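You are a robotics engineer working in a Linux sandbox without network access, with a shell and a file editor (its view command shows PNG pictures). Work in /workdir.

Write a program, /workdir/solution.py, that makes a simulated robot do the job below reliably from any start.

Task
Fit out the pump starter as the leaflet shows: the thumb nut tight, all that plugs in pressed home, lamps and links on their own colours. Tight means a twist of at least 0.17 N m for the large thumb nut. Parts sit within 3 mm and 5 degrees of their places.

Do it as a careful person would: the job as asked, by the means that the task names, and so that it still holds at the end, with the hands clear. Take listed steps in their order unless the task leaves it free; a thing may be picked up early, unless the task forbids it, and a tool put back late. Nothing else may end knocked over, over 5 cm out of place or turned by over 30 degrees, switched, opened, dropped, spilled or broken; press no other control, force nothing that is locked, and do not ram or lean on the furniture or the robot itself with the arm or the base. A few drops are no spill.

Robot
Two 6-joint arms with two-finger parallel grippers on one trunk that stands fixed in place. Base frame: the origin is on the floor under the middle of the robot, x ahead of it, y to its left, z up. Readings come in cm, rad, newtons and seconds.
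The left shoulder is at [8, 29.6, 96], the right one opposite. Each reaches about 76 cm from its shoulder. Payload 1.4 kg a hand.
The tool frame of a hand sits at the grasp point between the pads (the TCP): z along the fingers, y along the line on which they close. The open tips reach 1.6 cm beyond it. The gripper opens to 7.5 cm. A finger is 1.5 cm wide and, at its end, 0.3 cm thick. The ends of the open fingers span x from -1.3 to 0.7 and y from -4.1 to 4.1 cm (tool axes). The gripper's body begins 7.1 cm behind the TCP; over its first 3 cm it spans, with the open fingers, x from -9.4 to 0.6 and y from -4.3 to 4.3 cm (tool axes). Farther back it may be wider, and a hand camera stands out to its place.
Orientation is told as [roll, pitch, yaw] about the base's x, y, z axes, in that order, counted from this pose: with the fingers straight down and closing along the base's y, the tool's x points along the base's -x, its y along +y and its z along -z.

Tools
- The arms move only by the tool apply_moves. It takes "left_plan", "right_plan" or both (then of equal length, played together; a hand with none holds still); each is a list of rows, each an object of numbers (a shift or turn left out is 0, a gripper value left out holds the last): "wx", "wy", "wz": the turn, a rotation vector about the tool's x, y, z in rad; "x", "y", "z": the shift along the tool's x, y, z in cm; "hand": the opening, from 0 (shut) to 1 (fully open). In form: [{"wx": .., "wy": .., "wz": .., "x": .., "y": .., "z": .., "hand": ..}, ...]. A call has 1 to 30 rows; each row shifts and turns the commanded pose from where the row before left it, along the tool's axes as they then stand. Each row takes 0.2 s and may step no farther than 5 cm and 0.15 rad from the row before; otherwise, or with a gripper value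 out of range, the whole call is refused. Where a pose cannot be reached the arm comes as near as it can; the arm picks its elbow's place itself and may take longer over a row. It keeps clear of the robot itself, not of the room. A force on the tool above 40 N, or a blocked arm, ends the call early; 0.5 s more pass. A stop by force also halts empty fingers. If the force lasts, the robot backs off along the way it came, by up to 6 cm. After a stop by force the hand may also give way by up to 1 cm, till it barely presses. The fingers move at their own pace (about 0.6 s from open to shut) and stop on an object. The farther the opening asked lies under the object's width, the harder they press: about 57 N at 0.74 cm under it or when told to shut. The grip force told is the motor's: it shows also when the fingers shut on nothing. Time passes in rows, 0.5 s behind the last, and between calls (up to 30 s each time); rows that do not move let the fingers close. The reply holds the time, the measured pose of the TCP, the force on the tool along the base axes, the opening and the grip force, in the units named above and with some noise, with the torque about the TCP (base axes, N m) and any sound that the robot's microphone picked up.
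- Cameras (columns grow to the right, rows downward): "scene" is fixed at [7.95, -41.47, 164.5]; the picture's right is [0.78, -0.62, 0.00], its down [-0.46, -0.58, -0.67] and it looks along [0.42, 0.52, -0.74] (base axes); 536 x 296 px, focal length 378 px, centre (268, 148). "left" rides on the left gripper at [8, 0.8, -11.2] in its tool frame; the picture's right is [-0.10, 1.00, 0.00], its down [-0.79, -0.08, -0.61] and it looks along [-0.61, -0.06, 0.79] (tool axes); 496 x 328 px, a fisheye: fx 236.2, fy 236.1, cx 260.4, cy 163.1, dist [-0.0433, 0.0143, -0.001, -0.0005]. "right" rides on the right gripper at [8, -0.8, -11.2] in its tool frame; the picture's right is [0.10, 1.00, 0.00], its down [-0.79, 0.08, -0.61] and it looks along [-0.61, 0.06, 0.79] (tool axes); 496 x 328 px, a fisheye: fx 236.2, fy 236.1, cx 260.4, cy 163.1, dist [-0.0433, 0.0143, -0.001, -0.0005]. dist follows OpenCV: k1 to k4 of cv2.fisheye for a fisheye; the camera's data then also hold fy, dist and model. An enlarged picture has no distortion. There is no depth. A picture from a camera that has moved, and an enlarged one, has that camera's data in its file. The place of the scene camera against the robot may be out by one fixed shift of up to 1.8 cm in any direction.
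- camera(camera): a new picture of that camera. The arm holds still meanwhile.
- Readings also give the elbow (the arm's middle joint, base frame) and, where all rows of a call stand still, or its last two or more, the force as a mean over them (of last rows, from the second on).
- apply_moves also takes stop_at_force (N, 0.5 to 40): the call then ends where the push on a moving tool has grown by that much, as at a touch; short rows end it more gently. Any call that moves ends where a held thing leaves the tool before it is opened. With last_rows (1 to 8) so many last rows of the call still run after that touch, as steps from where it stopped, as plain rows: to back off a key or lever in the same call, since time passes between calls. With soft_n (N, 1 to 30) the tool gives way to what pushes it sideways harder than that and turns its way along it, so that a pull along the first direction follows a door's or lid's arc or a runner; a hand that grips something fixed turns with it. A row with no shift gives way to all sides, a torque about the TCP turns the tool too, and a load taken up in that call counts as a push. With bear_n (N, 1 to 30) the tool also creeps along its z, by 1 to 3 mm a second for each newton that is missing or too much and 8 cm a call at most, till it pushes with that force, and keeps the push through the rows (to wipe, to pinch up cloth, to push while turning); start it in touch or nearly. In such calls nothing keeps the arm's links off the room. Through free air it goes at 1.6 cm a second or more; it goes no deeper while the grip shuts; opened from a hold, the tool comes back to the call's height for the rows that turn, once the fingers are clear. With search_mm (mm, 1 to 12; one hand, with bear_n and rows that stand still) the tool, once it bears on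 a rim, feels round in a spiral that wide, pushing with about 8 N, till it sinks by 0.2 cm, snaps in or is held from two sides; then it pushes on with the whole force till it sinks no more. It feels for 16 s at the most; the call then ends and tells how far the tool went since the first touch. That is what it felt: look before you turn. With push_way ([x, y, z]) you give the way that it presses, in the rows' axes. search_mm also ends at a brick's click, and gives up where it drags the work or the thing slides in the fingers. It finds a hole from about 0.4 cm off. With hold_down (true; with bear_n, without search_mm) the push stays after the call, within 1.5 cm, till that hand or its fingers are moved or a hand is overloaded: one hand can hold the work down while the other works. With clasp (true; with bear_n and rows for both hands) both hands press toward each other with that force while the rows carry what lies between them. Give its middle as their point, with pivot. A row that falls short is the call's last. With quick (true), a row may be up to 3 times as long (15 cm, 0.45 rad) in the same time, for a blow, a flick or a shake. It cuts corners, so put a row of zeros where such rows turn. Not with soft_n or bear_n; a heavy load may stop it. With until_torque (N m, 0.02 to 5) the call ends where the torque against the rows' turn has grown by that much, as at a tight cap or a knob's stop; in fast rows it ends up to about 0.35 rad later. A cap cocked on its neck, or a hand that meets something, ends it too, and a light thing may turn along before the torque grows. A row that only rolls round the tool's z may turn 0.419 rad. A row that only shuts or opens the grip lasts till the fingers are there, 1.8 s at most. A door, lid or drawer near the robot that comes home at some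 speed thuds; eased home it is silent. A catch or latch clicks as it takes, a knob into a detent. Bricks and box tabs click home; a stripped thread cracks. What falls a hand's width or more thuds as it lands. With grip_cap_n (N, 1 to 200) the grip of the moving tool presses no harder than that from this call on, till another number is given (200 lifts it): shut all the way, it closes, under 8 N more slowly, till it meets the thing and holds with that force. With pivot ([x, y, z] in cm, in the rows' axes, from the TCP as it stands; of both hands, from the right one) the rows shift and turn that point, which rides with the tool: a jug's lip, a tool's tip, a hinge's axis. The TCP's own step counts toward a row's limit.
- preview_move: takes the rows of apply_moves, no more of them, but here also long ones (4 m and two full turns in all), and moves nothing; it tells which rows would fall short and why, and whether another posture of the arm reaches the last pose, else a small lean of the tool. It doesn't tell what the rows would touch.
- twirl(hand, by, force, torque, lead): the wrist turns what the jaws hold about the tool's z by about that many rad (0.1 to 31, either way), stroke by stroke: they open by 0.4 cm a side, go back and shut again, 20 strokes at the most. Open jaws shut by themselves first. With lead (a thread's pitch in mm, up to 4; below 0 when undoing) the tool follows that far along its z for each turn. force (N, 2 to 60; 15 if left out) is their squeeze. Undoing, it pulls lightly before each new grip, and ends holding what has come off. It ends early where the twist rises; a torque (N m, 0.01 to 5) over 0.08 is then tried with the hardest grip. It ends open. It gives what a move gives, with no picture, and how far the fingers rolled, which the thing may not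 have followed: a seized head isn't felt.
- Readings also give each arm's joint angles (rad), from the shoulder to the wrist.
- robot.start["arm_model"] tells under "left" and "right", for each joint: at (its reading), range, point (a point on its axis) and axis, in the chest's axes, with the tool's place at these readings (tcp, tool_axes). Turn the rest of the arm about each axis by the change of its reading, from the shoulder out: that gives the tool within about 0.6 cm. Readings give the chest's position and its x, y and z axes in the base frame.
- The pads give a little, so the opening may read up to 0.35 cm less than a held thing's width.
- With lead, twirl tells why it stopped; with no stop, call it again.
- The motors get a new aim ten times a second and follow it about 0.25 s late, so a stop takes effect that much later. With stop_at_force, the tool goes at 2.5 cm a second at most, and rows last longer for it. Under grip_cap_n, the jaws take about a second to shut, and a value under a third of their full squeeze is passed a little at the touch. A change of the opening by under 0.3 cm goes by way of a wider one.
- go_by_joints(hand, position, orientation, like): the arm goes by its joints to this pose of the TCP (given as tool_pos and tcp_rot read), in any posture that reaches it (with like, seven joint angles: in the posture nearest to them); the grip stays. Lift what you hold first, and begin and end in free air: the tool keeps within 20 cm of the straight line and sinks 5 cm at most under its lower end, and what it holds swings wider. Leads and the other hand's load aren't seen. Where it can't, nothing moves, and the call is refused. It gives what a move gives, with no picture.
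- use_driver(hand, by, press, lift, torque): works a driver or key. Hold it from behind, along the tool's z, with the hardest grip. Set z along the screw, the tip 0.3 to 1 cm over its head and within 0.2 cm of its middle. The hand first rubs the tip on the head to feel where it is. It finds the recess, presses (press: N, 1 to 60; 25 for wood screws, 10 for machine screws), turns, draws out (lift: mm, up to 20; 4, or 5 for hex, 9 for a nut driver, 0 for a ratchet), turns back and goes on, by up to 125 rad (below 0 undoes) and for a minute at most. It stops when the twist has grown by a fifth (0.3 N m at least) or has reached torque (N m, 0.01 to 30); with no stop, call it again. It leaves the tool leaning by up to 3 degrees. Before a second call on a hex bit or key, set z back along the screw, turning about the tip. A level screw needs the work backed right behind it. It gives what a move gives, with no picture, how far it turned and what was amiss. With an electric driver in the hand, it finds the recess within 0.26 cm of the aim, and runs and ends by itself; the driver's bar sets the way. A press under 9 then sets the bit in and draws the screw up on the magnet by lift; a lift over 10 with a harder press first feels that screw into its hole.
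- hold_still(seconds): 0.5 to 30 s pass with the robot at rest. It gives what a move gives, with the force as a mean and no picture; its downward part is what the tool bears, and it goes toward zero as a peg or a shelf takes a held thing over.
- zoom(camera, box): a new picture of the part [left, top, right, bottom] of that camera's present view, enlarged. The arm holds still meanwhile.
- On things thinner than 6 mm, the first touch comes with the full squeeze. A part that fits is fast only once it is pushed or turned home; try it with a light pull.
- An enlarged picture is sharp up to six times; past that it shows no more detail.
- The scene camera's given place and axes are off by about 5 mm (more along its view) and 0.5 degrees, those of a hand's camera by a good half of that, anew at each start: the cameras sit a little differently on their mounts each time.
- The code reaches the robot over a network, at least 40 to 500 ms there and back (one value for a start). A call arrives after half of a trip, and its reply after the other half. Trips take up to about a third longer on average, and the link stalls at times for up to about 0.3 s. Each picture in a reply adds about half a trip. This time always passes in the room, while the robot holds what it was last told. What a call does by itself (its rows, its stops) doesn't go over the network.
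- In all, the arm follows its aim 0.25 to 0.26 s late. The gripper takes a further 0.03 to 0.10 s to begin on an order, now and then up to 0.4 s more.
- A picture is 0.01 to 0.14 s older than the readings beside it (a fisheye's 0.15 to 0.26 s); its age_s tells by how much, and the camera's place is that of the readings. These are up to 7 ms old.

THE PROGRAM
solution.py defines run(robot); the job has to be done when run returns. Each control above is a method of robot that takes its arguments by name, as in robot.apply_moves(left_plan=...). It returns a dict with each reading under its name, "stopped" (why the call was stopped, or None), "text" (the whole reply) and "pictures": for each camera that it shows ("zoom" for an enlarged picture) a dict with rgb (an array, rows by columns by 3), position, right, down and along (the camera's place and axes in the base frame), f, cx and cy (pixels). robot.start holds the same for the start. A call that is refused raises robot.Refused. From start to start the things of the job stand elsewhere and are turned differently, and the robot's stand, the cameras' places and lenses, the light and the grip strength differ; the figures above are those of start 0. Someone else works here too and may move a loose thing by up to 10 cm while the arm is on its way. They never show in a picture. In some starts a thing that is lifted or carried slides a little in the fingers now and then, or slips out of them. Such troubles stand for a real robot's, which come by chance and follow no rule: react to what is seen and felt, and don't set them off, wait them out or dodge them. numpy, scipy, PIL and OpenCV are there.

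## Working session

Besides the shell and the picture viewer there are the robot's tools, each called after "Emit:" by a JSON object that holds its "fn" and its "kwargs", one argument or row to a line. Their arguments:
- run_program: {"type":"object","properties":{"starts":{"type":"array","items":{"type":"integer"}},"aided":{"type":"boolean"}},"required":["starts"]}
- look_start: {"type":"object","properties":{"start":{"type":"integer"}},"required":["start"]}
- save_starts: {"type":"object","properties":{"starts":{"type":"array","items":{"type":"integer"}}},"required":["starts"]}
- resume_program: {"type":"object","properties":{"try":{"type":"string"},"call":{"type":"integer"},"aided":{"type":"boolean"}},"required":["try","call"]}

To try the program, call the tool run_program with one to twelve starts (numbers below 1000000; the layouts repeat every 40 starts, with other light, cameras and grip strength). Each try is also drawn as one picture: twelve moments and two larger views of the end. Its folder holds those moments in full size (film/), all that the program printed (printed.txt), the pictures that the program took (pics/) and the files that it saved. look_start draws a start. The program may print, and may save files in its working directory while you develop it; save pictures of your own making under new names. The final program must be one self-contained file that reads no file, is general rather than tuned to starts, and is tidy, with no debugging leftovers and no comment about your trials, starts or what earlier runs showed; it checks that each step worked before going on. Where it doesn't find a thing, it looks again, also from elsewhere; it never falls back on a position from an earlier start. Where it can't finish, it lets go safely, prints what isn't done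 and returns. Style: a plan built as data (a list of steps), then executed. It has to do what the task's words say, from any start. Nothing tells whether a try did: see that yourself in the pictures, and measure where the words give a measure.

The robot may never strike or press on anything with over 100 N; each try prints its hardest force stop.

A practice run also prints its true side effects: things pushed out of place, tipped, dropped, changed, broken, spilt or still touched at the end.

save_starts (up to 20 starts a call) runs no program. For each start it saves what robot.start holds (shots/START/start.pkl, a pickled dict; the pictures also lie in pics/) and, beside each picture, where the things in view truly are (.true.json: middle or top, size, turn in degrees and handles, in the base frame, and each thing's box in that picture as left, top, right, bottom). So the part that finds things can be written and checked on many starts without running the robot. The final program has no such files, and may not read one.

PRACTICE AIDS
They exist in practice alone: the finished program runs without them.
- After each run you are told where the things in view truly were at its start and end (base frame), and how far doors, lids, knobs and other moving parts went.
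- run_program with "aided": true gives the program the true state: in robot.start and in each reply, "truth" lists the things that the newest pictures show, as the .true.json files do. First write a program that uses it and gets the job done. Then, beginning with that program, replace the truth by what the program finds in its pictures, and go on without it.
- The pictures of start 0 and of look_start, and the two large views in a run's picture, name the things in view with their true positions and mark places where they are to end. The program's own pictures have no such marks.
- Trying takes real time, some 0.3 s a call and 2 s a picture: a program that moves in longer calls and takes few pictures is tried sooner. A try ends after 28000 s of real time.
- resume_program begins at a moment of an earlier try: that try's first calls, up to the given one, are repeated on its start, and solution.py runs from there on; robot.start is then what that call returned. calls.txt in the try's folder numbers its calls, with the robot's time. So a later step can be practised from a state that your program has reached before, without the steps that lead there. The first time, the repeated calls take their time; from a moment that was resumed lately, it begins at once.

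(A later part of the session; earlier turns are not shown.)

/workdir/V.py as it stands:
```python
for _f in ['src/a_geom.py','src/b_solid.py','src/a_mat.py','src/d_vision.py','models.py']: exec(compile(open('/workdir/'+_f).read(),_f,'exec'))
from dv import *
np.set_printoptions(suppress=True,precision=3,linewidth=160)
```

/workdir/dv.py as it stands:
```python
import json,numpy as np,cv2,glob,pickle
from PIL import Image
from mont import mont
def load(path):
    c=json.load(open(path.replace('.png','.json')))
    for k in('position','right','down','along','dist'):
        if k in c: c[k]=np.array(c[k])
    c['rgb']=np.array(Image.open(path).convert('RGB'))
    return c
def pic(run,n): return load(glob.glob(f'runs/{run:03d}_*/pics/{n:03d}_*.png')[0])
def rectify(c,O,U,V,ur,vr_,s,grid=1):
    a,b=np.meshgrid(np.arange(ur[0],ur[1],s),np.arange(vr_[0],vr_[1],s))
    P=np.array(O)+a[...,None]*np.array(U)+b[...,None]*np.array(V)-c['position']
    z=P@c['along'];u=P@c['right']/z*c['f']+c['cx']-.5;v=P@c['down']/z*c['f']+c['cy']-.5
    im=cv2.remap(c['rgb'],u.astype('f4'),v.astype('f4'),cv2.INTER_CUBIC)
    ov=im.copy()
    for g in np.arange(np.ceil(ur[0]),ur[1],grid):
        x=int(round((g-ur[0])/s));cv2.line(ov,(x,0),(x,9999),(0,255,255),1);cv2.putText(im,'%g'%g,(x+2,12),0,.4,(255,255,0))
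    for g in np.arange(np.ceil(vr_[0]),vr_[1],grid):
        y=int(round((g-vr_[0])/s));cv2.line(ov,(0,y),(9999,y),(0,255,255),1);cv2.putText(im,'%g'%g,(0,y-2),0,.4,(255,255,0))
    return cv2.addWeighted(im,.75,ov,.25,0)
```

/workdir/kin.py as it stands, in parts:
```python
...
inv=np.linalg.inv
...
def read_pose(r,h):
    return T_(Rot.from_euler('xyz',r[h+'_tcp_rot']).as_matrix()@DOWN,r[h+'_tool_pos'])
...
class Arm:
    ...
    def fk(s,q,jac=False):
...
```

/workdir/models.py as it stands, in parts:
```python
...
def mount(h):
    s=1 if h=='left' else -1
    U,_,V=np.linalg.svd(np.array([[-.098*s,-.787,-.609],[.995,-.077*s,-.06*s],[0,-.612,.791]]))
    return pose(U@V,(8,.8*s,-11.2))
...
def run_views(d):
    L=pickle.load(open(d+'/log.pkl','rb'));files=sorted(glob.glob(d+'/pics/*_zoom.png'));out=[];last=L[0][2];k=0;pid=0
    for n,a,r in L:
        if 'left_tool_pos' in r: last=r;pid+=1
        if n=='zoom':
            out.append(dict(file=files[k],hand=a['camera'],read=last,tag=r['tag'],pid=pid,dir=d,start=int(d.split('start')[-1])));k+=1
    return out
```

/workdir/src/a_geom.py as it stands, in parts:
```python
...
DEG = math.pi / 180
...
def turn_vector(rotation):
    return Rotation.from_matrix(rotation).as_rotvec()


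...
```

View /workdir/v/a.png

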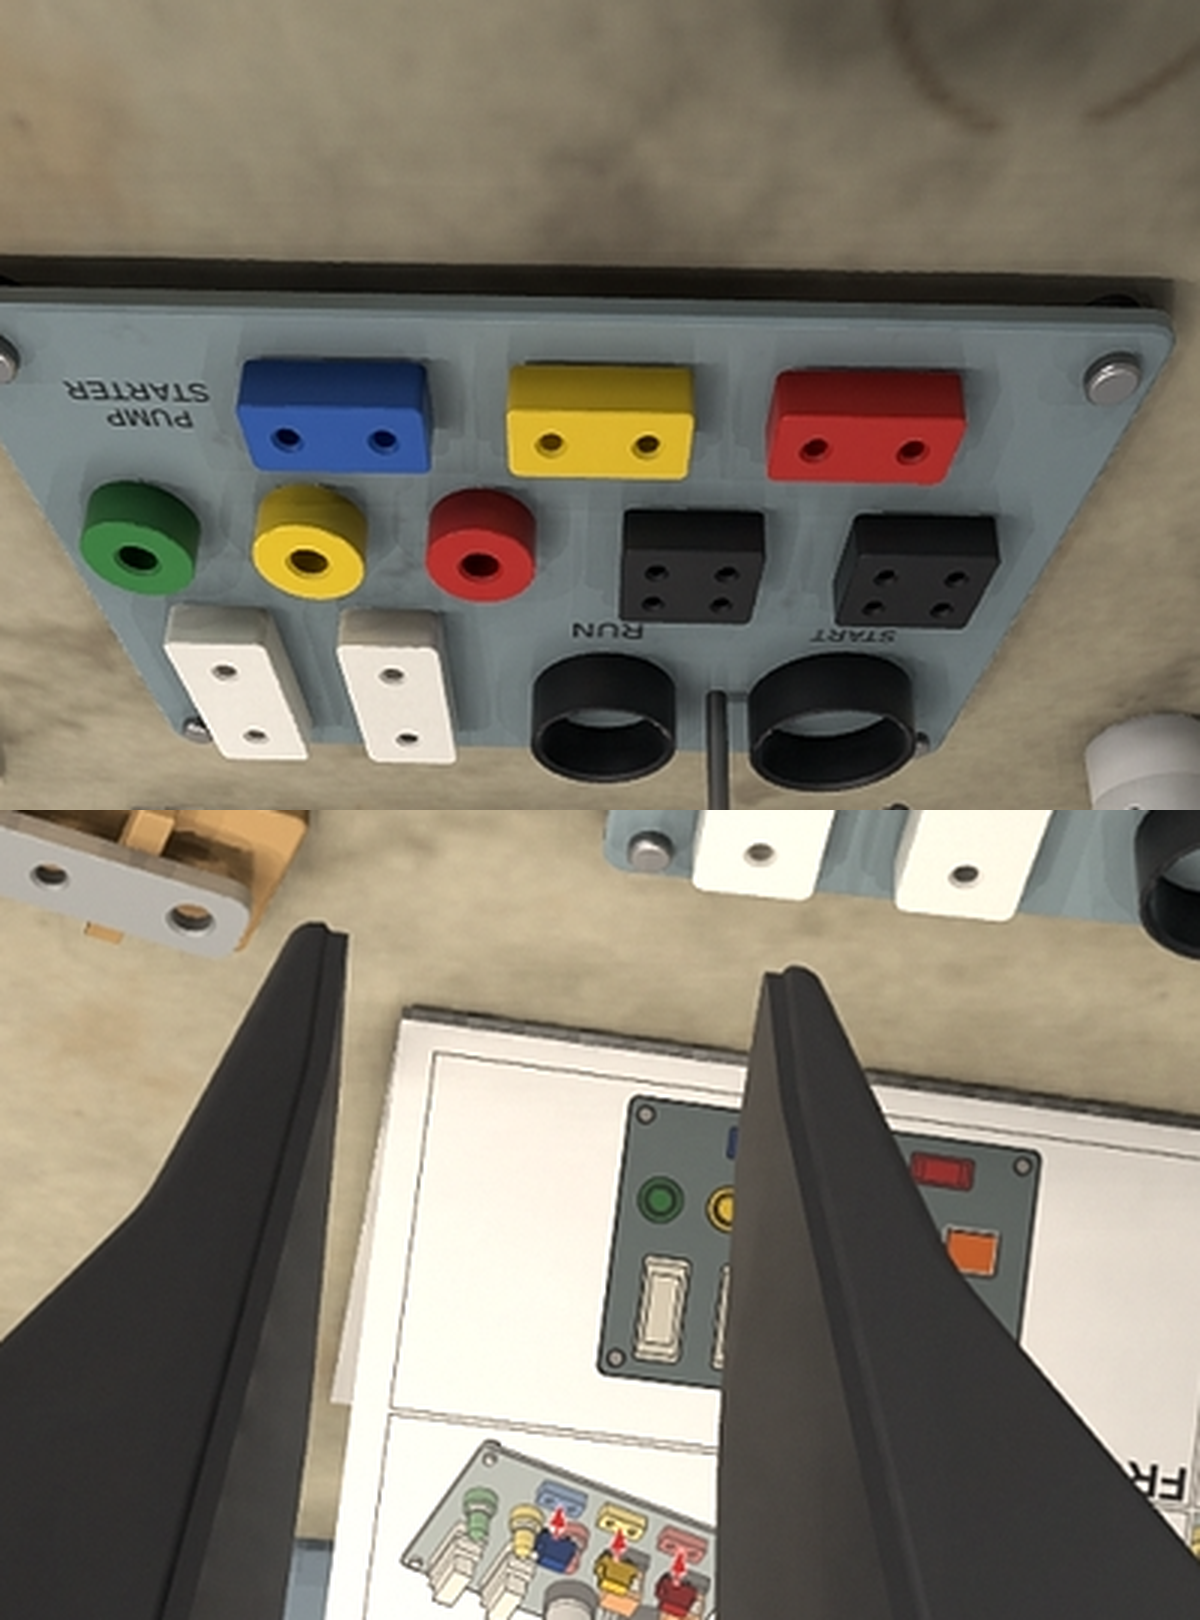

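View /workdir/v/b.png

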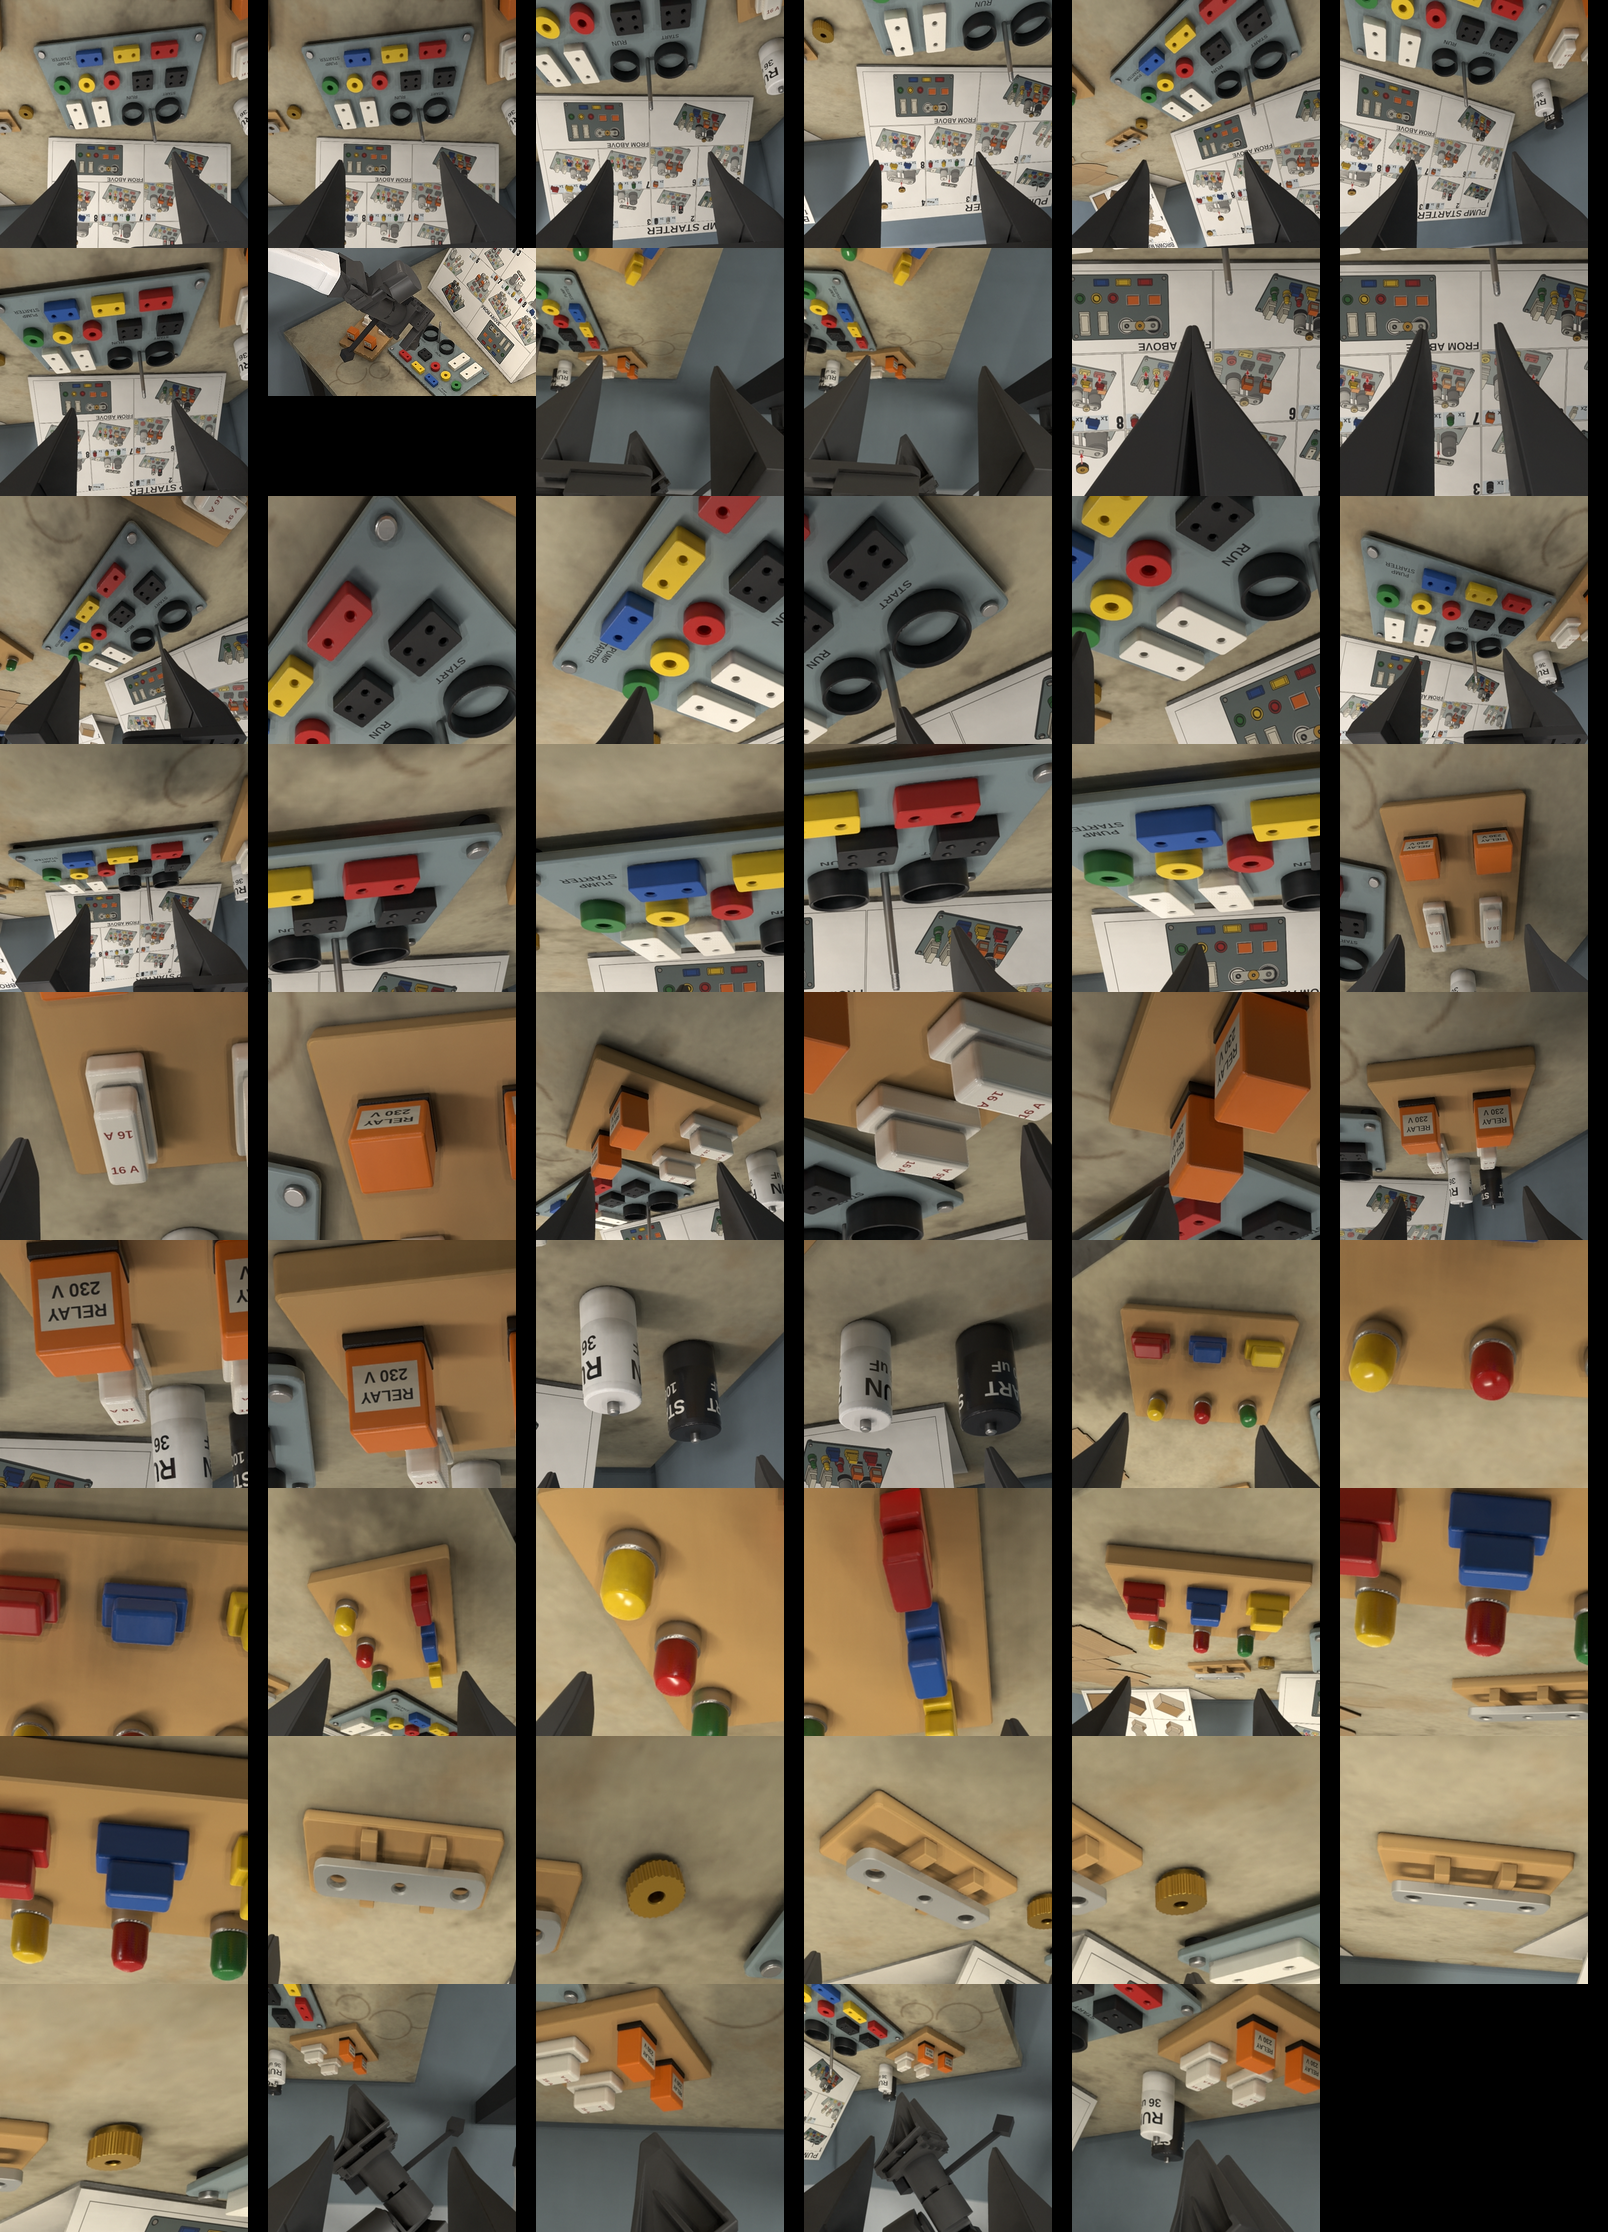

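```bash
cd /workdir; cat bundle.py; python3 - <<'E'
import pickle
b=pickle.load(open('bundle.pkl','rb'))
print(type(b), len(b))
x=b[0] if isinstance(b,(list,tuple)) else list(b.items())[0]
print(x)
E
```

```text
from V import *
import sys,os
BUILD={'board':m_board,'fuseblock':m_fuseblock,'lampblock':m_lampblock,'start':lambda p:m_cap(p,'sc'),'run':lambda p:m_cap(p,'rc'),'rest':m_rest,'nut':m_nut}
def pieces(b): return list(b.solids)+list(b.marks)
def derivs(build,p,free):
    b0=pieces(build(p));D={}
    for j,k in enumerate(free):
        q=dict(p);q[k]+=1e-3
        for i,(a,b) in enumerate(zip(b0,pieces(build(q)))):
            if a.points.shape!=b.points.shape: continue
            dp=(b.points-a.points)*1e3;db=(getattr(b,'bevel',0)-getattr(a,'bevel',0))*1e3
            if np.abs(dp).max()>1e-6 or abs(db)>1e-6: D.setdefault(i,[]).append((j,dp,db))
    return D
def dim_slopes(e,sl,D,n):
    J=np.zeros((len(sl),n));src=e.sources
    for i in np.unique(src[:,0]).astype(int):
        m=src[:,0]==i;a=src[m,1].astype(int);b=src[m,2].astype(int);t=src[m,3:4]
        for j,dp,db in D.get(i,[]): J[m,j]=((dp[a]*(1-t)+dp[b]*t+db*e.outward[m])*sl[m,:3]).sum(1)
    return J
if __name__=='__main__':
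    p=dict(P0)
    if os.path.exists('dims.json'): p.update(json.load(open('dims.json')))
    groups={}
    for d in ['runs/005_start0']+sorted(glob.glob('runs/006*')):
        for v in run_views(d):
            if v['tag'] and v['tag'][0]=='fingers': continue
            if d.endswith('t0') and int(v['file'][-12:-9])>80: continue
            groups.setdefault((d,v['pid']),[]).append(v)
    views=list(groups.values())
    if os.path.exists('bundle.pkl'): W,C=pickle.load(open('bundle.pkl','rb'))
    else:
        W={(s,k):T for s in {v[0]['start'] for v in views} for k,T in truth_of(s).items()};W['board']=upright(61.2,8.1,74);C={}
    W0={(s,k):T for s in {v[0]['start'] for v in views} for k,T in truth_of(s).items()}
    key=lambda s,k:'board' if k=='board' else (s,k)
    fixed={'tz','fbL','fbW','lbL','lbW','spL','spW','sph','rbz','reW','reL','fcL','fcW','liW','scr','rcr','ntH','cpH','lar','liz','fcz'}
    free=[k for k in p if k not in fixed and not k.startswith('g')];n=len(free)
    wk=list(W);wi={k:n+3*i for i,k in enumerate(wk)};N0=n+3*len(wk)
    for it,stride in enumerate(eval(sys.argv[1])):
        bodies={k:b(p) for k,b in BUILD.items()};D={k:derivs(b,p,free) for k,b in BUILD.items()};F=m_fingers(p,7.5)
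        H=np.zeros((N0,N0));g=np.zeros(N0);back=[];tot=[]
        for v in views:
            s=v[0]['start'];cs=[load(x['file']) for x in v];pcs=[Picture(c) for c in cs];vid=v[0]['file']
            fing=(F,inv(mount(v[0]['hand'])))
            if vid not in C:
                world=joined(*[moved(b,inv(W['board'])@W[key(s,k)]) for k,b in bodies.items()]);g0=inv(cam_of(cs[0]))@W['board']
                st=slide_to_match(pcs[0],world,g0,[fing],10*DEG,np.array([-6,-3,0,3,6])*DEG)
                f=fit_pose(pcs[:1],world,g0,doubt_about([0,0,0],3,.1),[fing],strides=(6,4,4,2,2,1),start=st)
                C[vid]=W['board']@inv(f.pose)
                if f.quality<.5: print('poor',vid,f.quality,f.count)
            Js=[];rs=[];ws=[]
            for pc in pcs:
                for k,b in bodies.items():
                    T=inv(C[vid])@W[key(s,k)]
                    oth=[(b2,inv(C[vid])@W[key(s,k2)]) for k2,b2 in bodies.items() if k2!=k]+[fing]
                    e=visible_edges(pc,b,T,oth)
                    if len(e.points)<5: continue
                    pts,px,nr=project_edges(pc,e,T);d,w=find_edges(pc,px,nr,e.colours,stride);sl=pixel_slopes(pc,e,T)
                    J=np.zeros((len(d),N0+6));J[:,:n]=dim_slopes(e,sl,D[k],n);o=wi[key(s,k)];J[:,o:o+3]=sl[:,[0,1,5]]
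                    sc=sl[:,:3]@T[:3,:3].T;J[:,N0:]=-np.c_[sc,np.cross(pts,sc)]
                    Js.append(J);rs.append(d);ws.append(w/(1+(d/(1.5*stride))**2)**2)
            if not Js: continue
            J=np.concatenate(Js);r=np.concatenate(rs);w=np.concatenate(ws);q=np.mean(np.abs(r)<1.5*stride);tot.append(np.median(np.abs(r)))
            if q<.45: print('skip',vid,q);continue
            A=J.T@(J*w[:,None]);b_=J.T@(w*r);Ci=inv(A[N0:,N0:]+np.diag([1,1,1,400,400,400]))
            H+=A[:N0,:N0]-A[:N0,N0:]@Ci@A[N0:,:N0];g+=b_[:N0]-A[:N0,N0:]@Ci@b_[N0:];back.append((vid,Ci,A[N0:,:N0],b_[N0:]))
        H[:n,:n]+=np.eye(n)*30
        for k in W0:
            o=wi[k];e=six_of(inv(W[k])@W0[k])[[0,1,5]];pw=np.array([1/.03**2,1/.03**2,1/.005**2])*10;H[o:o+3,o:o+3]+=np.diag(pw);g[o:o+3]+=pw*e
        x=np.linalg.solve(H+1e-6*np.eye(N0),g)
        for j,k in enumerate(free):
            p[k]+=float(np.clip(x[j],-.15,.15))
            if k.endswith(('b','b2')): p[k]=max(p[k],.01)
        p['tc']=max(p['tc'],p['tb']+.02);p['rsc']=max(p['rsc'],p['rsb']+.02)
        for k in wk: o=wi[k];W[k]=W[k]@upright(x[o],x[o+1],0,x[o+2])
        for vid,Ci,A,b_ in back: C[vid]=C[vid]@nudge(Ci@(b_-A@x))
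        print(it,stride,np.mean(tot),np.abs(x[:n]).max(),free[np.abs(x[:n]).argmax()],six_of(W['board']),flush=True)
        json.dump(p,open('dims.json','w'));pickle.dump((W,C),open('bundle.pkl','wb'))
    print(' '.join('%s=%.3f'%(k,p[k]) for k in free))
<class 'tuple'> 2
{(0, 'start'): array([[ 0.95631069, -0.2923523 ,  0.        , 71.49797992],
       [ 0.2923523 ,  0.95631069,  0.        , 37.81108039],
       [ 0.        ,  0.        ,  1.        , 74.        ],
       [ 0.        ,  0.        ,  0.        ,  1.        ]]), (0, 'run'): array([[ 9.99848387e-01, -1.74127205e-02,  0.00000000e+00,
         6.70017232e+01],
       [ 1.74127205e-02,  9.99848387e-01,  0.00000000e+00,
         3.06855139e+01],
       [ 0.00000000e+00,  0.00000000e+00,  1.00000000e+00,
         7.40000000e+01],
       [ 0.00000000e+00,  0.00000000e+00,  0.00000000e+00,
         1.00000000e+00]]), (0, 'rest'): array([[ 9.99267579e-01,  3.82662387e-02,  0.00000000e+00,
         6.52160459e+01],
       [-3.82662387e-02,  9.99267579e-01,  0.00000000e+00,
        -1.84068898e+01],
       [ 0.00000000e+00,  0.00000000e+00,  1.00000000e+00,
         7.40000000e+01],
       [ 0.00000000e+00,  0.00000000e+00,  0.00000000e+00,
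         1.00000000e+00]]), (0, 'nut'): array([[  0.91354706,   0.40673305,   0.        ,  63.3811453 ],
       [ -0.40673305,   0.91354706,   0.        , -10.09268245],
       [  0.        ,   0.        ,   1.        ,  74.        ],
       [  0.        ,   0.        ,   0.        ,   1.        ]]), (0, 'lampblock'): array([[  0.87698194,   0.48052333,   0.        ,  44.99989839],
       [ -0.48052333,   0.87698194,   0.        , -11.81947326],
       [  0.        ,   0.        ,   1.        ,  74.        ],
       [  0.        ,   0.        ,   0.        ,   1.        ]]), (0, 'fuseblock'): array([[ 0.94733618, -0.32024077,  0.        , 52.50558144],
       [ 0.32024077,  0.94733618,  0.        , 26.84193331],
       [ 0.        ,  0.        ,  1.        , 74.        ],
       [ 0.        ,  0.        ,  0.        ,  1.        ]]), (1, 'start'): array([[ 9.98629089e-01,  5.23444551e-02,  0.00000000e+00,
         5.98873293e+01],
       [-5.23444551e-02,  9.98629089e-01,  0.00000000e+00,
         2.79127170e+01],
       [ 0.00000000e+00,  0.00000000e+00,  1.00000000e+00,
         7.40000000e+01],
       [ 0.00000000e+00,  0.00000000e+00,  0.00000000e+00,
         1.00000000e+00]]), (1, 'run'): array([[ 9.98629351e-01, -5.23394577e-02,  0.00000000e+00,
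         6.90048253e+01],
       [ 5.23394577e-02,  9.98629351e-01,  0.00000000e+00,
         2.67960062e+01],
       [ 0.00000000e+00,  0.00000000e+00,  1.00000000e+00,
         7.40000000e+01],
       [ 0.00000000e+00,  0.00000000e+00,  0.00000000e+00,
         1.00000000e+00]]), (1, 'rest'): array([[  0.95117443,   0.30865387,   0.        ,  69.09750513],
       [ -0.30865387,   0.95117443,   0.        , -15.70052111],
       [  0.        ,   0.        ,   1.        ,  74.        ],
       [  0.        ,   0.        ,   0.        ,   1.        ]]), (1, 'nut'): array([[  0.99619461,  -0.08715674,   0.        ,  60.69985383],
       [  0.08715674,   0.99619461,   0.        , -16.09794531],
       [  0.        ,   0.        ,   1.        ,  74.        ],
       [  0.        ,   0.        ,   0.        ,   1.        ]]), (1, 'lampblock'): array([[  0.97548846,  -0.2200506 ,   0.        ,  44.20880732],
       [  0.2200506 ,   0.97548846,   0.        , -10.64985236],
       [  0.        ,   0.        ,   1.        ,  74.        ],
       [  0.        ,   0.        ,   0.        ,   1.        ]]), (1, 'fuseblock'): array([[ 0.99722266, -0.07447791,  0.        , 46.65251779],
       [ 0.07447791,  0.99722266,  0.        , 31.31111397],
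       [ 0.        ,  0.        ,  1.        , 74.        ],
       [ 0.        ,  0.        ,  0.        ,  1.        ]]), (2, 'start'): array([[ 0.95630498, -0.29237098,  0.        , 58.09846138],
       [ 0.29237098,  0.95630498,  0.        , 38.50117094],
       [ 0.        ,  0.        ,  1.        , 74.        ],
       [ 0.        ,  0.        ,  0.        ,  1.        ]]), (2, 'run'): array([[ 0.9702938 ,  0.2419296 ,  0.        , 65.69426338],
       [-0.2419296 ,  0.9702938 ,  0.        , 31.80986897],
       [ 0.        ,  0.        ,  1.        , 74.        ],
       [ 0.        ,  0.        ,  0.        ,  1.        ]]), (2, 'rest'): array([[ 0.90634967,  0.42252842,  0.        , 66.70237257],
       [-0.42252842,  0.90634967,  0.        , -9.8942748 ],
       [ 0.        ,  0.        ,  1.        , 74.        ],
       [ 0.        ,  0.        ,  0.        ,  1.        ]]), (2, 'nut'): array([[ 0.96592668,  0.25881587,  0.        , 59.29621706],
       [-0.25881587,  0.96592668,  0.        , -8.59712661],
       [ 0.        ,  0.        ,  1.        , 74.        ],
       [ 0.        ,  0.        ,  0.        ,  1.        ]]), (2, 'lampblock'): array([[  0.9971837 ,  -0.07499775,   0.        ,  49.74953451],
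       [  0.07499775,   0.9971837 ,   0.        , -15.64019521],
       [  0.        ,   0.        ,   1.        ,  74.        ],
       [  0.        ,   0.        ,   0.        ,   1.        ]]), (2, 'fuseblock'): array([[ 0.82253063, -0.56872081,  0.        , 49.26692578],
       [ 0.56872081,  0.82253063,  0.        , 25.42077024],
       [ 0.        ,  0.        ,  1.        , 74.        ],
       [ 0.        ,  0.        ,  0.        ,  1.        ]]), (3, 'start'): array([[ 0.83867859, -0.54462668,  0.        , 74.19704029],
       [ 0.54462668,  0.83867859,  0.        , 30.30555378],
       [ 0.        ,  0.        ,  1.        , 74.        ],
       [ 0.        ,  0.        ,  0.        ,  1.        ]]), (3, 'run'): array([[ 0.91353622, -0.40675738,  0.        , 64.49726581],
       [ 0.40675738,  0.91353622,  0.        , 24.29384103],
       [ 0.        ,  0.        ,  1.        , 74.        ],
       [ 0.        ,  0.        ,  0.        ,  1.        ]]), (3, 'rest'): array([[  0.99622438,  -0.08681576,   0.        ,  65.20295748],
       [  0.08681576,   0.99622438,   0.        , -10.30470359],
       [  0.        ,   0.        ,   1.        ,  74.        ],
       [  0.        ,   0.        ,   0.        ,   1.        ]]), (3, 'nut'): array([[  0.788009  ,  -0.61566372,   0.        ,  57.89945034],
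       [  0.61566372,   0.788009  ,   0.        , -14.49694619],
       [  0.        ,   0.        ,   1.        ,  74.        ],
       [  0.        ,   0.        ,   0.        ,   1.        ]]), (3, 'lampblock'): array([[  0.99607698,   0.0884909 ,   0.        ,  48.05046887],
       [ -0.0884909 ,   0.99607698,   0.        , -10.95144642],
       [  0.        ,   0.        ,   1.        ,  74.        ],
       [  0.        ,   0.        ,   0.        ,   1.        ]]), (3, 'fuseblock'): array([[ 0.96902665,  0.24695616,  0.        , 44.69807867],
       [-0.24695616,  0.96902665,  0.        , 31.47357616],
       [ 0.        ,  0.        ,  1.        , 74.        ],
       [ 0.        ,  0.        ,  0.        ,  1.        ]]), (7, 'start'): array([[ 0.97437017,  0.22495059,  0.        , 64.09452817],
       [-0.22495059,  0.97437017,  0.        , 33.61362867],
       [ 0.        ,  0.        ,  1.        , 74.        ],
       [ 0.        ,  0.        ,  0.        ,  1.        ]]), (7, 'run'): array([[ 0.8987895 , -0.43838047,  0.        , 61.98384219],
       [ 0.43838047,  0.8987895 ,  0.        , 22.48634261],
       [ 0.        ,  0.        ,  1.        , 74.        ],
       [ 0.        ,  0.        ,  0.        ,  1.        ]]), (7, 'rest'): array([[  0.97433669,  -0.22509555,   0.        ,  69.99759869],
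       [  0.22509555,   0.97433669,   0.        , -17.30196527],
       [  0.        ,   0.        ,   1.        ,  74.        ],
       [  0.        ,   0.        ,   0.        ,   1.        ]]), (7, 'nut'): array([[ 0.93969293, -0.34201931,  0.        , 66.79953727],
       [ 0.34201931,  0.93969293,  0.        , -6.69758625],
       [ 0.        ,  0.        ,  1.        , 74.        ],
       [ 0.        ,  0.        ,  0.        ,  1.        ]]), (7, 'lampblock'): array([[  0.99658562,   0.08256576,   0.        ,  48.67772385],
       [ -0.08256576,   0.99658562,   0.        , -15.1873175 ],
       [  0.        ,   0.        ,   1.        ,  74.        ],
       [  0.        ,   0.        ,   0.        ,   1.        ]]), (7, 'fuseblock'): array([[ 0.89484757,  0.44637185,  0.        , 47.55438085],
       [-0.44637185,  0.89484757,  0.        , 27.84964705],
       [ 0.        ,  0.        ,  1.        , 74.        ],
       [ 0.        ,  0.        ,  0.        ,  1.        ]]), (10, 'start'): array([[ 9.99391236e-01, -3.48877926e-02,  0.00000000e+00,
         6.46977203e+01],
       [ 3.48877926e-02,  9.99391236e-01,  0.00000000e+00,
         3.78107253e+01],
       [ 0.00000000e+00,  0.00000000e+00,  1.00000000e+00,
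         7.40000000e+01],
       [ 0.00000000e+00,  0.00000000e+00,  0.00000000e+00,
         1.00000000e+00]]), (10, 'run'): array([[ 0.97029474,  0.24192586,  0.        , 65.69282504],
       [-0.24192586,  0.97029474,  0.        , 31.90758952],
       [ 0.        ,  0.        ,  1.        , 74.        ],
       [ 0.        ,  0.        ,  0.        ,  1.        ]]), (10, 'rest'): array([[  0.98164932,   0.19069507,   0.        ,  66.80051071],
       [ -0.19069507,   0.98164932,   0.        , -16.89352764],
       [  0.        ,   0.        ,   1.        ,  74.        ],
       [  0.        ,   0.        ,   0.        ,   1.        ]]), (10, 'nut'): array([[ 0.99254674, -0.12186458,  0.        , 58.29983545],
       [ 0.12186458,  0.99254674,  0.        , -9.80952843],
       [ 0.        ,  0.        ,  1.        , 74.        ],
       [ 0.        ,  0.        ,  0.        ,  1.        ]]), (10, 'lampblock'): array([[  0.91942265,   0.39327089,   0.        ,  45.16162693],
       [ -0.39327089,   0.91942265,   0.        , -13.68219889],
       [  0.        ,   0.        ,   1.        ,  74.        ],
       [  0.        ,   0.        ,   0.        ,   1.        ]]), (10, 'fuseblock'): array([[ 0.94614965,  0.32372958,  0.        , 51.31635072],
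       [-0.32372958,  0.94614965,  0.        , 30.59288302],
       [ 0.        ,  0.        ,  1.        , 74.        ],
       [ 0.        ,  0.        ,  0.        ,  1.        ]]), (14, 'start'): array([[ 0.97437083, -0.22494772,  0.        , 64.39744461],
       [ 0.22494772,  0.97437083,  0.        , 35.7038013 ],
       [ 0.        ,  0.        ,  1.        , 74.        ],
       [ 0.        ,  0.        ,  0.        ,  1.        ]]), (14, 'run'): array([[ 0.98769056, -0.15642043,  0.        , 67.19543512],
       [ 0.15642043,  0.98769056,  0.        , 21.9008043 ],
       [ 0.        ,  0.        ,  1.        , 74.        ],
       [ 0.        ,  0.        ,  0.        ,  1.        ]]), (14, 'rest'): array([[ 9.97536574e-01, -7.01483023e-02,  0.00000000e+00,
         6.93972101e+01],
       [ 7.01483023e-02,  9.97536574e-01,  0.00000000e+00,
        -1.84013815e+01],
       [ 0.00000000e+00,  0.00000000e+00,  1.00000000e+00,
         7.40000000e+01],
       [ 0.00000000e+00,  0.00000000e+00,  0.00000000e+00,
         1.00000000e+00]]), (14, 'nut'): array([[ 0.96592529, -0.25882104,  0.        , 67.09593871],
       [ 0.25882104,  0.96592529,  0.        , -7.10281702],
       [ 0.        ,  0.        ,  1.        , 74.        ],
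       [ 0.        ,  0.        ,  0.        ,  1.        ]]), (14, 'lampblock'): array([[  0.94063793,   0.33941166,   0.        ,  47.38444976],
       [ -0.33941166,   0.94063793,   0.        , -17.21849785],
       [  0.        ,   0.        ,   1.        ,  74.        ],
       [  0.        ,   0.        ,   0.        ,   1.        ]]), (14, 'fuseblock'): array([[ 0.99715908, -0.07532441,  0.        , 52.310651  ],
       [ 0.07532441,  0.99715908,  0.        , 27.21630365],
       [ 0.        ,  0.        ,  1.        , 74.        ],
       [ 0.        ,  0.        ,  0.        ,  1.        ]]), (18, 'start'): array([[ 0.97814705,  0.20791427,  0.        , 65.69525086],
       [-0.20791427,  0.97814705,  0.        , 37.7118265 ],
       [ 0.        ,  0.        ,  1.        , 74.        ],
       [ 0.        ,  0.        ,  0.        ,  1.        ]]), (18, 'run'): array([[ 9.97563971e-01, -6.97576013e-02,  0.00000000e+00,
         6.56950902e+01],
       [ 6.97576013e-02,  9.97563971e-01,  0.00000000e+00,
         3.09038210e+01],
       [ 0.00000000e+00,  0.00000000e+00,  1.00000000e+00,
         7.40000000e+01],
       [ 0.00000000e+00,  0.00000000e+00,  0.00000000e+00,
         1.00000000e+00]]), (18, 'rest'): array([[  0.89885658,   0.43824292,   0.        ,  66.9995791 ],
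       [ -0.43824292,   0.89885658,   0.        , -13.90230673],
       [  0.        ,   0.        ,   1.        ,  74.        ],
       [  0.        ,   0.        ,   0.        ,   1.        ]]), (18, 'nut'): array([[ 9.98629652e-01,  5.23337263e-02,  0.00000000e+00,
         5.68021140e+01],
       [-5.23337263e-02,  9.98629652e-01,  0.00000000e+00,
        -1.09997978e+01],
       [ 0.00000000e+00,  0.00000000e+00,  1.00000000e+00,
         7.40000000e+01],
       [ 0.00000000e+00,  0.00000000e+00,  0.00000000e+00,
         1.00000000e+00]]), (18, 'lampblock'): array([[  0.94365851,  -0.33092085,   0.        ,  46.41441498],
       [  0.33092085,   0.94365851,   0.        , -17.86809952],
       [  0.        ,   0.        ,   1.        ,  74.        ],
       [  0.        ,   0.        ,   0.        ,   1.        ]]), (18, 'fuseblock'): array([[ 9.99620436e-01,  2.75496582e-02,  0.00000000e+00,
         5.27177109e+01],
       [-2.75496582e-02,  9.99620436e-01,  0.00000000e+00,
         2.83894105e+01],
       [ 0.00000000e+00,  0.00000000e+00,  1.00000000e+00,
         7.40000000e+01],
       [ 0.00000000e+00,  0.00000000e+00,  0.00000000e+00,
         1.00000000e+00]]), (23, 'start'): array([[ 0.98481144,  0.17362725,  0.        , 71.59757315],
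       [-0.17362725,  0.98481144,  0.        , 24.60371693],
       [ 0.        ,  0.        ,  1.        , 74.        ],
       [ 0.        ,  0.        ,  0.        ,  1.        ]]), (23, 'run'): array([[ 0.96592101,  0.25883703,  0.        , 62.79855408],
       [-0.25883703,  0.96592101,  0.        , 28.89051896],
       [ 0.        ,  0.        ,  1.        , 74.        ],
       [ 0.        ,  0.        ,  0.        ,  1.        ]]), (23, 'rest'): array([[  0.9925413 ,  -0.12190888,   0.        ,  69.90149064],
       [  0.12190888,   0.9925413 ,   0.        , -15.20005174],
       [  0.        ,   0.        ,   1.        ,  74.        ],
       [  0.        ,   0.        ,   0.        ,   1.        ]]), (23, 'nut'): array([[  0.79863589,  -0.60181452,   0.        ,  63.30030109],
       [  0.60181452,   0.79863589,   0.        , -16.6010827 ],
       [  0.        ,   0.        ,   1.        ,  74.        ],
       [  0.        ,   0.        ,   0.        ,   1.        ]]), (23, 'lampblock'): array([[  0.93621884,   0.35141754,   0.        ,  44.04308087],
       [ -0.35141754,   0.93621884,   0.        , -12.35268065],
       [  0.        ,   0.        ,   1.        ,  74.        ],
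       [  0.        ,   0.        ,   0.        ,   1.        ]]), (23, 'fuseblock'): array([[ 0.87143805,  0.49050558,  0.        , 49.57682124],
       [-0.49050558,  0.87143805,  0.        , 32.25042543],
       [ 0.        ,  0.        ,  1.        , 74.        ],
       [ 0.        ,  0.        ,  0.        ,  1.        ]]), 'board': array([[ 9.99999484e-01, -1.01564841e-03,  0.00000000e+00,
         6.04656001e+01],
       [ 1.01564841e-03,  9.99999484e-01,  0.00000000e+00,
         8.01180683e+00],
       [ 0.00000000e+00,  0.00000000e+00,  1.00000000e+00,
         7.40000000e+01],
       [ 0.00000000e+00,  0.00000000e+00,  0.00000000e+00,
         1.00000000e+00]])}
```

```bash
cd /workdir; cat > t8.py <<'E'
from V import *
from kin import Arm,J
W,C=pickle.load(open('bundle.pkl','rb'))
D={}
for d in ['runs/005_start0']+sorted(glob.glob('runs/006*')):
    st=pickle.load(open(d+'/log.pkl','rb'))[0][2]
    for v in run_views(d):
        if v['file'] not in C: continue
        h=v['hand'];A=Arm(st,h);q=np.array(v['read'][h+'_joint angles'])[J]
        R=read_pose(v['read'],h);T=C[v['file']]@inv(mount(h))
        F,Jm,P=A.fk(q,True)
        e=np.r_[T[:3,3]-R[:3,3],turn_vector(T[:3,:3]@R[:3,:3].T)]
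        D.setdefault((v['start'],h),[]).append((q,e,Jm,P,R,F))
pickle.dump(D,open('err.pkl','wb'))
for k in [(0,'left'),(1,'left'),(1,'right'),(2,'left')]:
    print(k)
    for q,e,Jm,P,R,F in D[k]:
        print(q.round(2),e[:3].round(2),(e[3:]/DEG).round(1),'dq',(np.linalg.solve(Jm,e)/DEG).round(1),'fkerr',(F[:3,3]-R[:3,3]).round(2))
E
python3 t8.py
```

```text
(0, 'left')
[ 0.29  0.84  1.04  0.91  1.39 -0.46] [-0.44  0.4   0.04] [ 1.2 -0.3  0.7] dq [ 0.2 -1.6  2.8 -1.2  1.5  0.4] fkerr [ 0.01 -0.03  0.06]
[0.54 0.97 0.85 1.03 1.96 0.92] [-0.55 -0.01 -0.02] [ 1.3 -0.8  0.8] dq [ 0.9 -1.4  2.8 -0.9  2.   1.2] fkerr [-0.    0.02  0.  ]
[ 0.55  0.51  1.95 -0.04  1.98  0.41] [-0.66  0.31 -0.17] [ 0.9 -0.5  0.9] dq [ 0.7 -0.8  1.9 -0.9  1.8  0.5] fkerr [-0.03  0.03 -0.02]
[0.07 0.75 1.22 1.04 1.63 0.4 ] [-0.64 -0.16  0.37] [ 1.6 -0.3  0.5] dq [ 0.8 -2.   2.5 -0.6  1.7  1.1] fkerr [-0.01  0.01  0.02]
[-0.12  0.42  1.92  0.41  1.17 -0.74] [-0.57  0.39  0.05] [0.8 0.3 0.8] dq [-0.2 -1.1  1.3 -0.1  1.   0.2] fkerr [-0.05  0.02 -0.03]
[ 0.29  0.22  2.34 -0.15  2.01  0.44] [-0.76 -0.    0.04] [ 0.8 -0.5  1.1] dq [ 1.1 -1.1  1.7 -0.4  2.1  1.1] fkerr [ 0.    0.01 -0.01]
[0.06 0.56 1.62 0.26 1.84 0.31] [-0.81  0.1  -0.1 ] [ 0.3 -0.4  0.7] dq [ 0.2 -1.7  3.2 -1.8  0.9  0.5] fkerr [0.01 0.07 0.03]
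[-0.22  0.72  1.27  0.63  1.17 -0.52] [-0.54  0.12 -0.15] [0.2 0.4 0.4] dq [-0.2 -0.9  1.8 -0.5  0.3  0.1] fkerr [-0.04  0.05 -0.03]
(1, 'left')
[ 0.36 -0.01  1.46  1.35  1.7   0.34] [-0.54 -1.21  0.31] [-3.2 -2.9  5.5] dq [ 1.9 -3.2  2.9 -2.6  0.6  7.7] fkerr [ 0.   -0.03 -0.01]
[0.48 0.59 1.48 0.6  1.8  0.43] [-0.33 -0.7   0.3 ] [-4.2 -2.4  5. ] dq [ 0.5 -2.8  4.6 -4.5  0.1  6.2] fkerr [ 0.03 -0.02 -0.  ]
[0.29 0.84 1.18 0.44 1.6  0.04] [-0.66 -0.47  0.51] [-4.1 -2.1  4.4] dq [ 0.3 -4.2  7.8 -6.6  0.4  5.7] fkerr [ 0.01  0.02 -0.03]
[0.54 0.99 1.04 0.28 1.98 0.35] [-0.52 -0.42  0.49] [-5.7 -2.2  3.3] dq [ 0.3 -3.8  7.5 -6.4  0.1  5.6] fkerr [-0.01  0.03  0.01]
[ 0.4   0.77  1.51  0.17  1.49 -0.09] [-0.82 -0.48  0.54] [-3.9 -1.   4.3] dq [ 0.5 -3.2  5.9 -5.7  0.6  5.8] fkerr [-0.03 -0.05  0.03]
[0.54 0.78 1.28 0.64 2.13 0.85] [-0.04 -0.62  0.21] [-5.1 -3.7  4.5] dq [ 0.3 -2.6  4.8 -4.6 -0.2  6.3] fkerr [-0.    0.02  0.  ]
[0.06 0.27 1.96 0.39 1.61 0.06] [-0.44 -0.45  0.61] [-3.  -3.3  5.2] dq [ 0.1 -3.6  4.3 -3.9  0.2  6. ] fkerr [-0.01  0.03 -0.03]
[0.   0.45 1.72 0.25 1.58 0.  ] [-0.49 -0.34  0.79] [-3.7 -2.9  4.3] dq [-0.1 -3.3  4.5 -4.1  0.   5.6] fkerr [-0.02  0.04  0.01]
(1, 'right')
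[0.74 0.31 1.05 1.49 1.82 0.7 ] [-0.29 -0.07  0.3 ] [-1.3  1.3  0.4] dq [ 0.3  1.8 -3.5  3.5  0.  -0.2] fkerr [-0.02  0.03  0.02]
[0.69 0.84 1.05 0.75 1.84 0.45] [-0.31 -0.36  0.01] [-1.5  1.4  0.8] dq [-0.1  0.8 -2.   3.  -0.2 -0.9] fkerr [ 0.06 -0.02  0.09]
[ 0.58  0.94  1.16  0.25  1.56 -0.01] [-0.39 -0.49 -0.28] [-1.7  1.   0.7] dq [-0.1 -0.  -0.3  2.2 -0.  -1.2] fkerr [ 0.01 -0.03 -0.04]
[0.79 0.99 1.1  0.3  2.16 0.55] [-0.13 -0.5  -0.43] [-1.9  1.3  0.7] dq [-0.3  0.5 -0.8  2.  -0.4 -1.1] fkerr [ 0.03 -0.01 -0.03]
[0.34 0.64 1.6  0.21 1.69 0.13] [-0.53 -0.18 -0.01] [-0.9  1.5  0.8] dq [-0.  -0.2 -0.4  2.2 -0.3 -0.8] fkerr [-0.01 -0.    0.04]
[0.46 0.25 2.05 0.35 1.71 0.25] [-0.38 -0.35  0.13] [-0.8  1.3  0.7] dq [-0.2 -0.2 -0.6  2.2 -0.3 -0.9] fkerr [-0.04 -0.   -0.01]
(2, 'left')
[ 0.38 -0.01  1.44  1.36  1.7   0.35] [-0.12 -0.72  0.19] [-0.5 -3.3 -0.8] dq [ 1.9 -2.6  2.7 -3.2  1.1  0.8] fkerr [ 0.02 -0.03  0.02]
[0.49 0.6  1.47 0.61 1.8  0.43] [ 0.03 -0.29  0.29] [-0.5 -2.9 -0.7] dq [ 0.6 -2.2  3.7 -4.5  0.8 -0.5] fkerr [-0.   -0.04 -0.01]
[0.28 0.81 1.23 0.41 1.6  0.04] [-0.12 -0.32  0.62] [-0.1 -3.  -0.6] dq [ 0.5 -2.8  5.  -5.1  0.5 -0.6] fkerr [-0.    0.04  0.03]
[0.54 0.99 1.04 0.28 1.98 0.35] [-0.24 -0.23  0.65] [-0.3 -2.7 -0.8] dq [ 0.5 -2.9  5.7 -5.8  0.5 -1.1] fkerr [-0.01  0.02  0.02]
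[ 0.4   0.77  1.51  0.17  1.5  -0.09] [-0.13 -0.46  0.56] [-0.2 -2.9 -0.7] dq [ 0.8 -1.9  3.5 -4.2  0.8 -0.5] fkerr [ 0.   -0.02  0.01]
[0.55 0.77 1.29 0.62 2.13 0.84] [-0.09 -0.16  0.38] [-0.5 -2.7 -0.7] dq [ 0.5 -2.7  4.9 -5.2  0.7 -0.8] fkerr [-0.02 -0.09  0.04]
[0.06 0.26 1.97 0.39 1.61 0.06] [-0.06 -0.17  0.55] [ 0.3 -3.1 -0.6] dq [ 0.5 -2.7  3.3 -3.7  0.4 -0.4] fkerr [-0.02 -0.04 -0.03]
[0.   0.44 1.73 0.25 1.58 0.  ] [-0.2  -0.2   0.79] [ 0.6 -3.1 -0.6] dq [ 0.4 -2.8  3.9 -4.2  0.3 -0.6] fkerr [ 0.   -0.03  0.  ]
```

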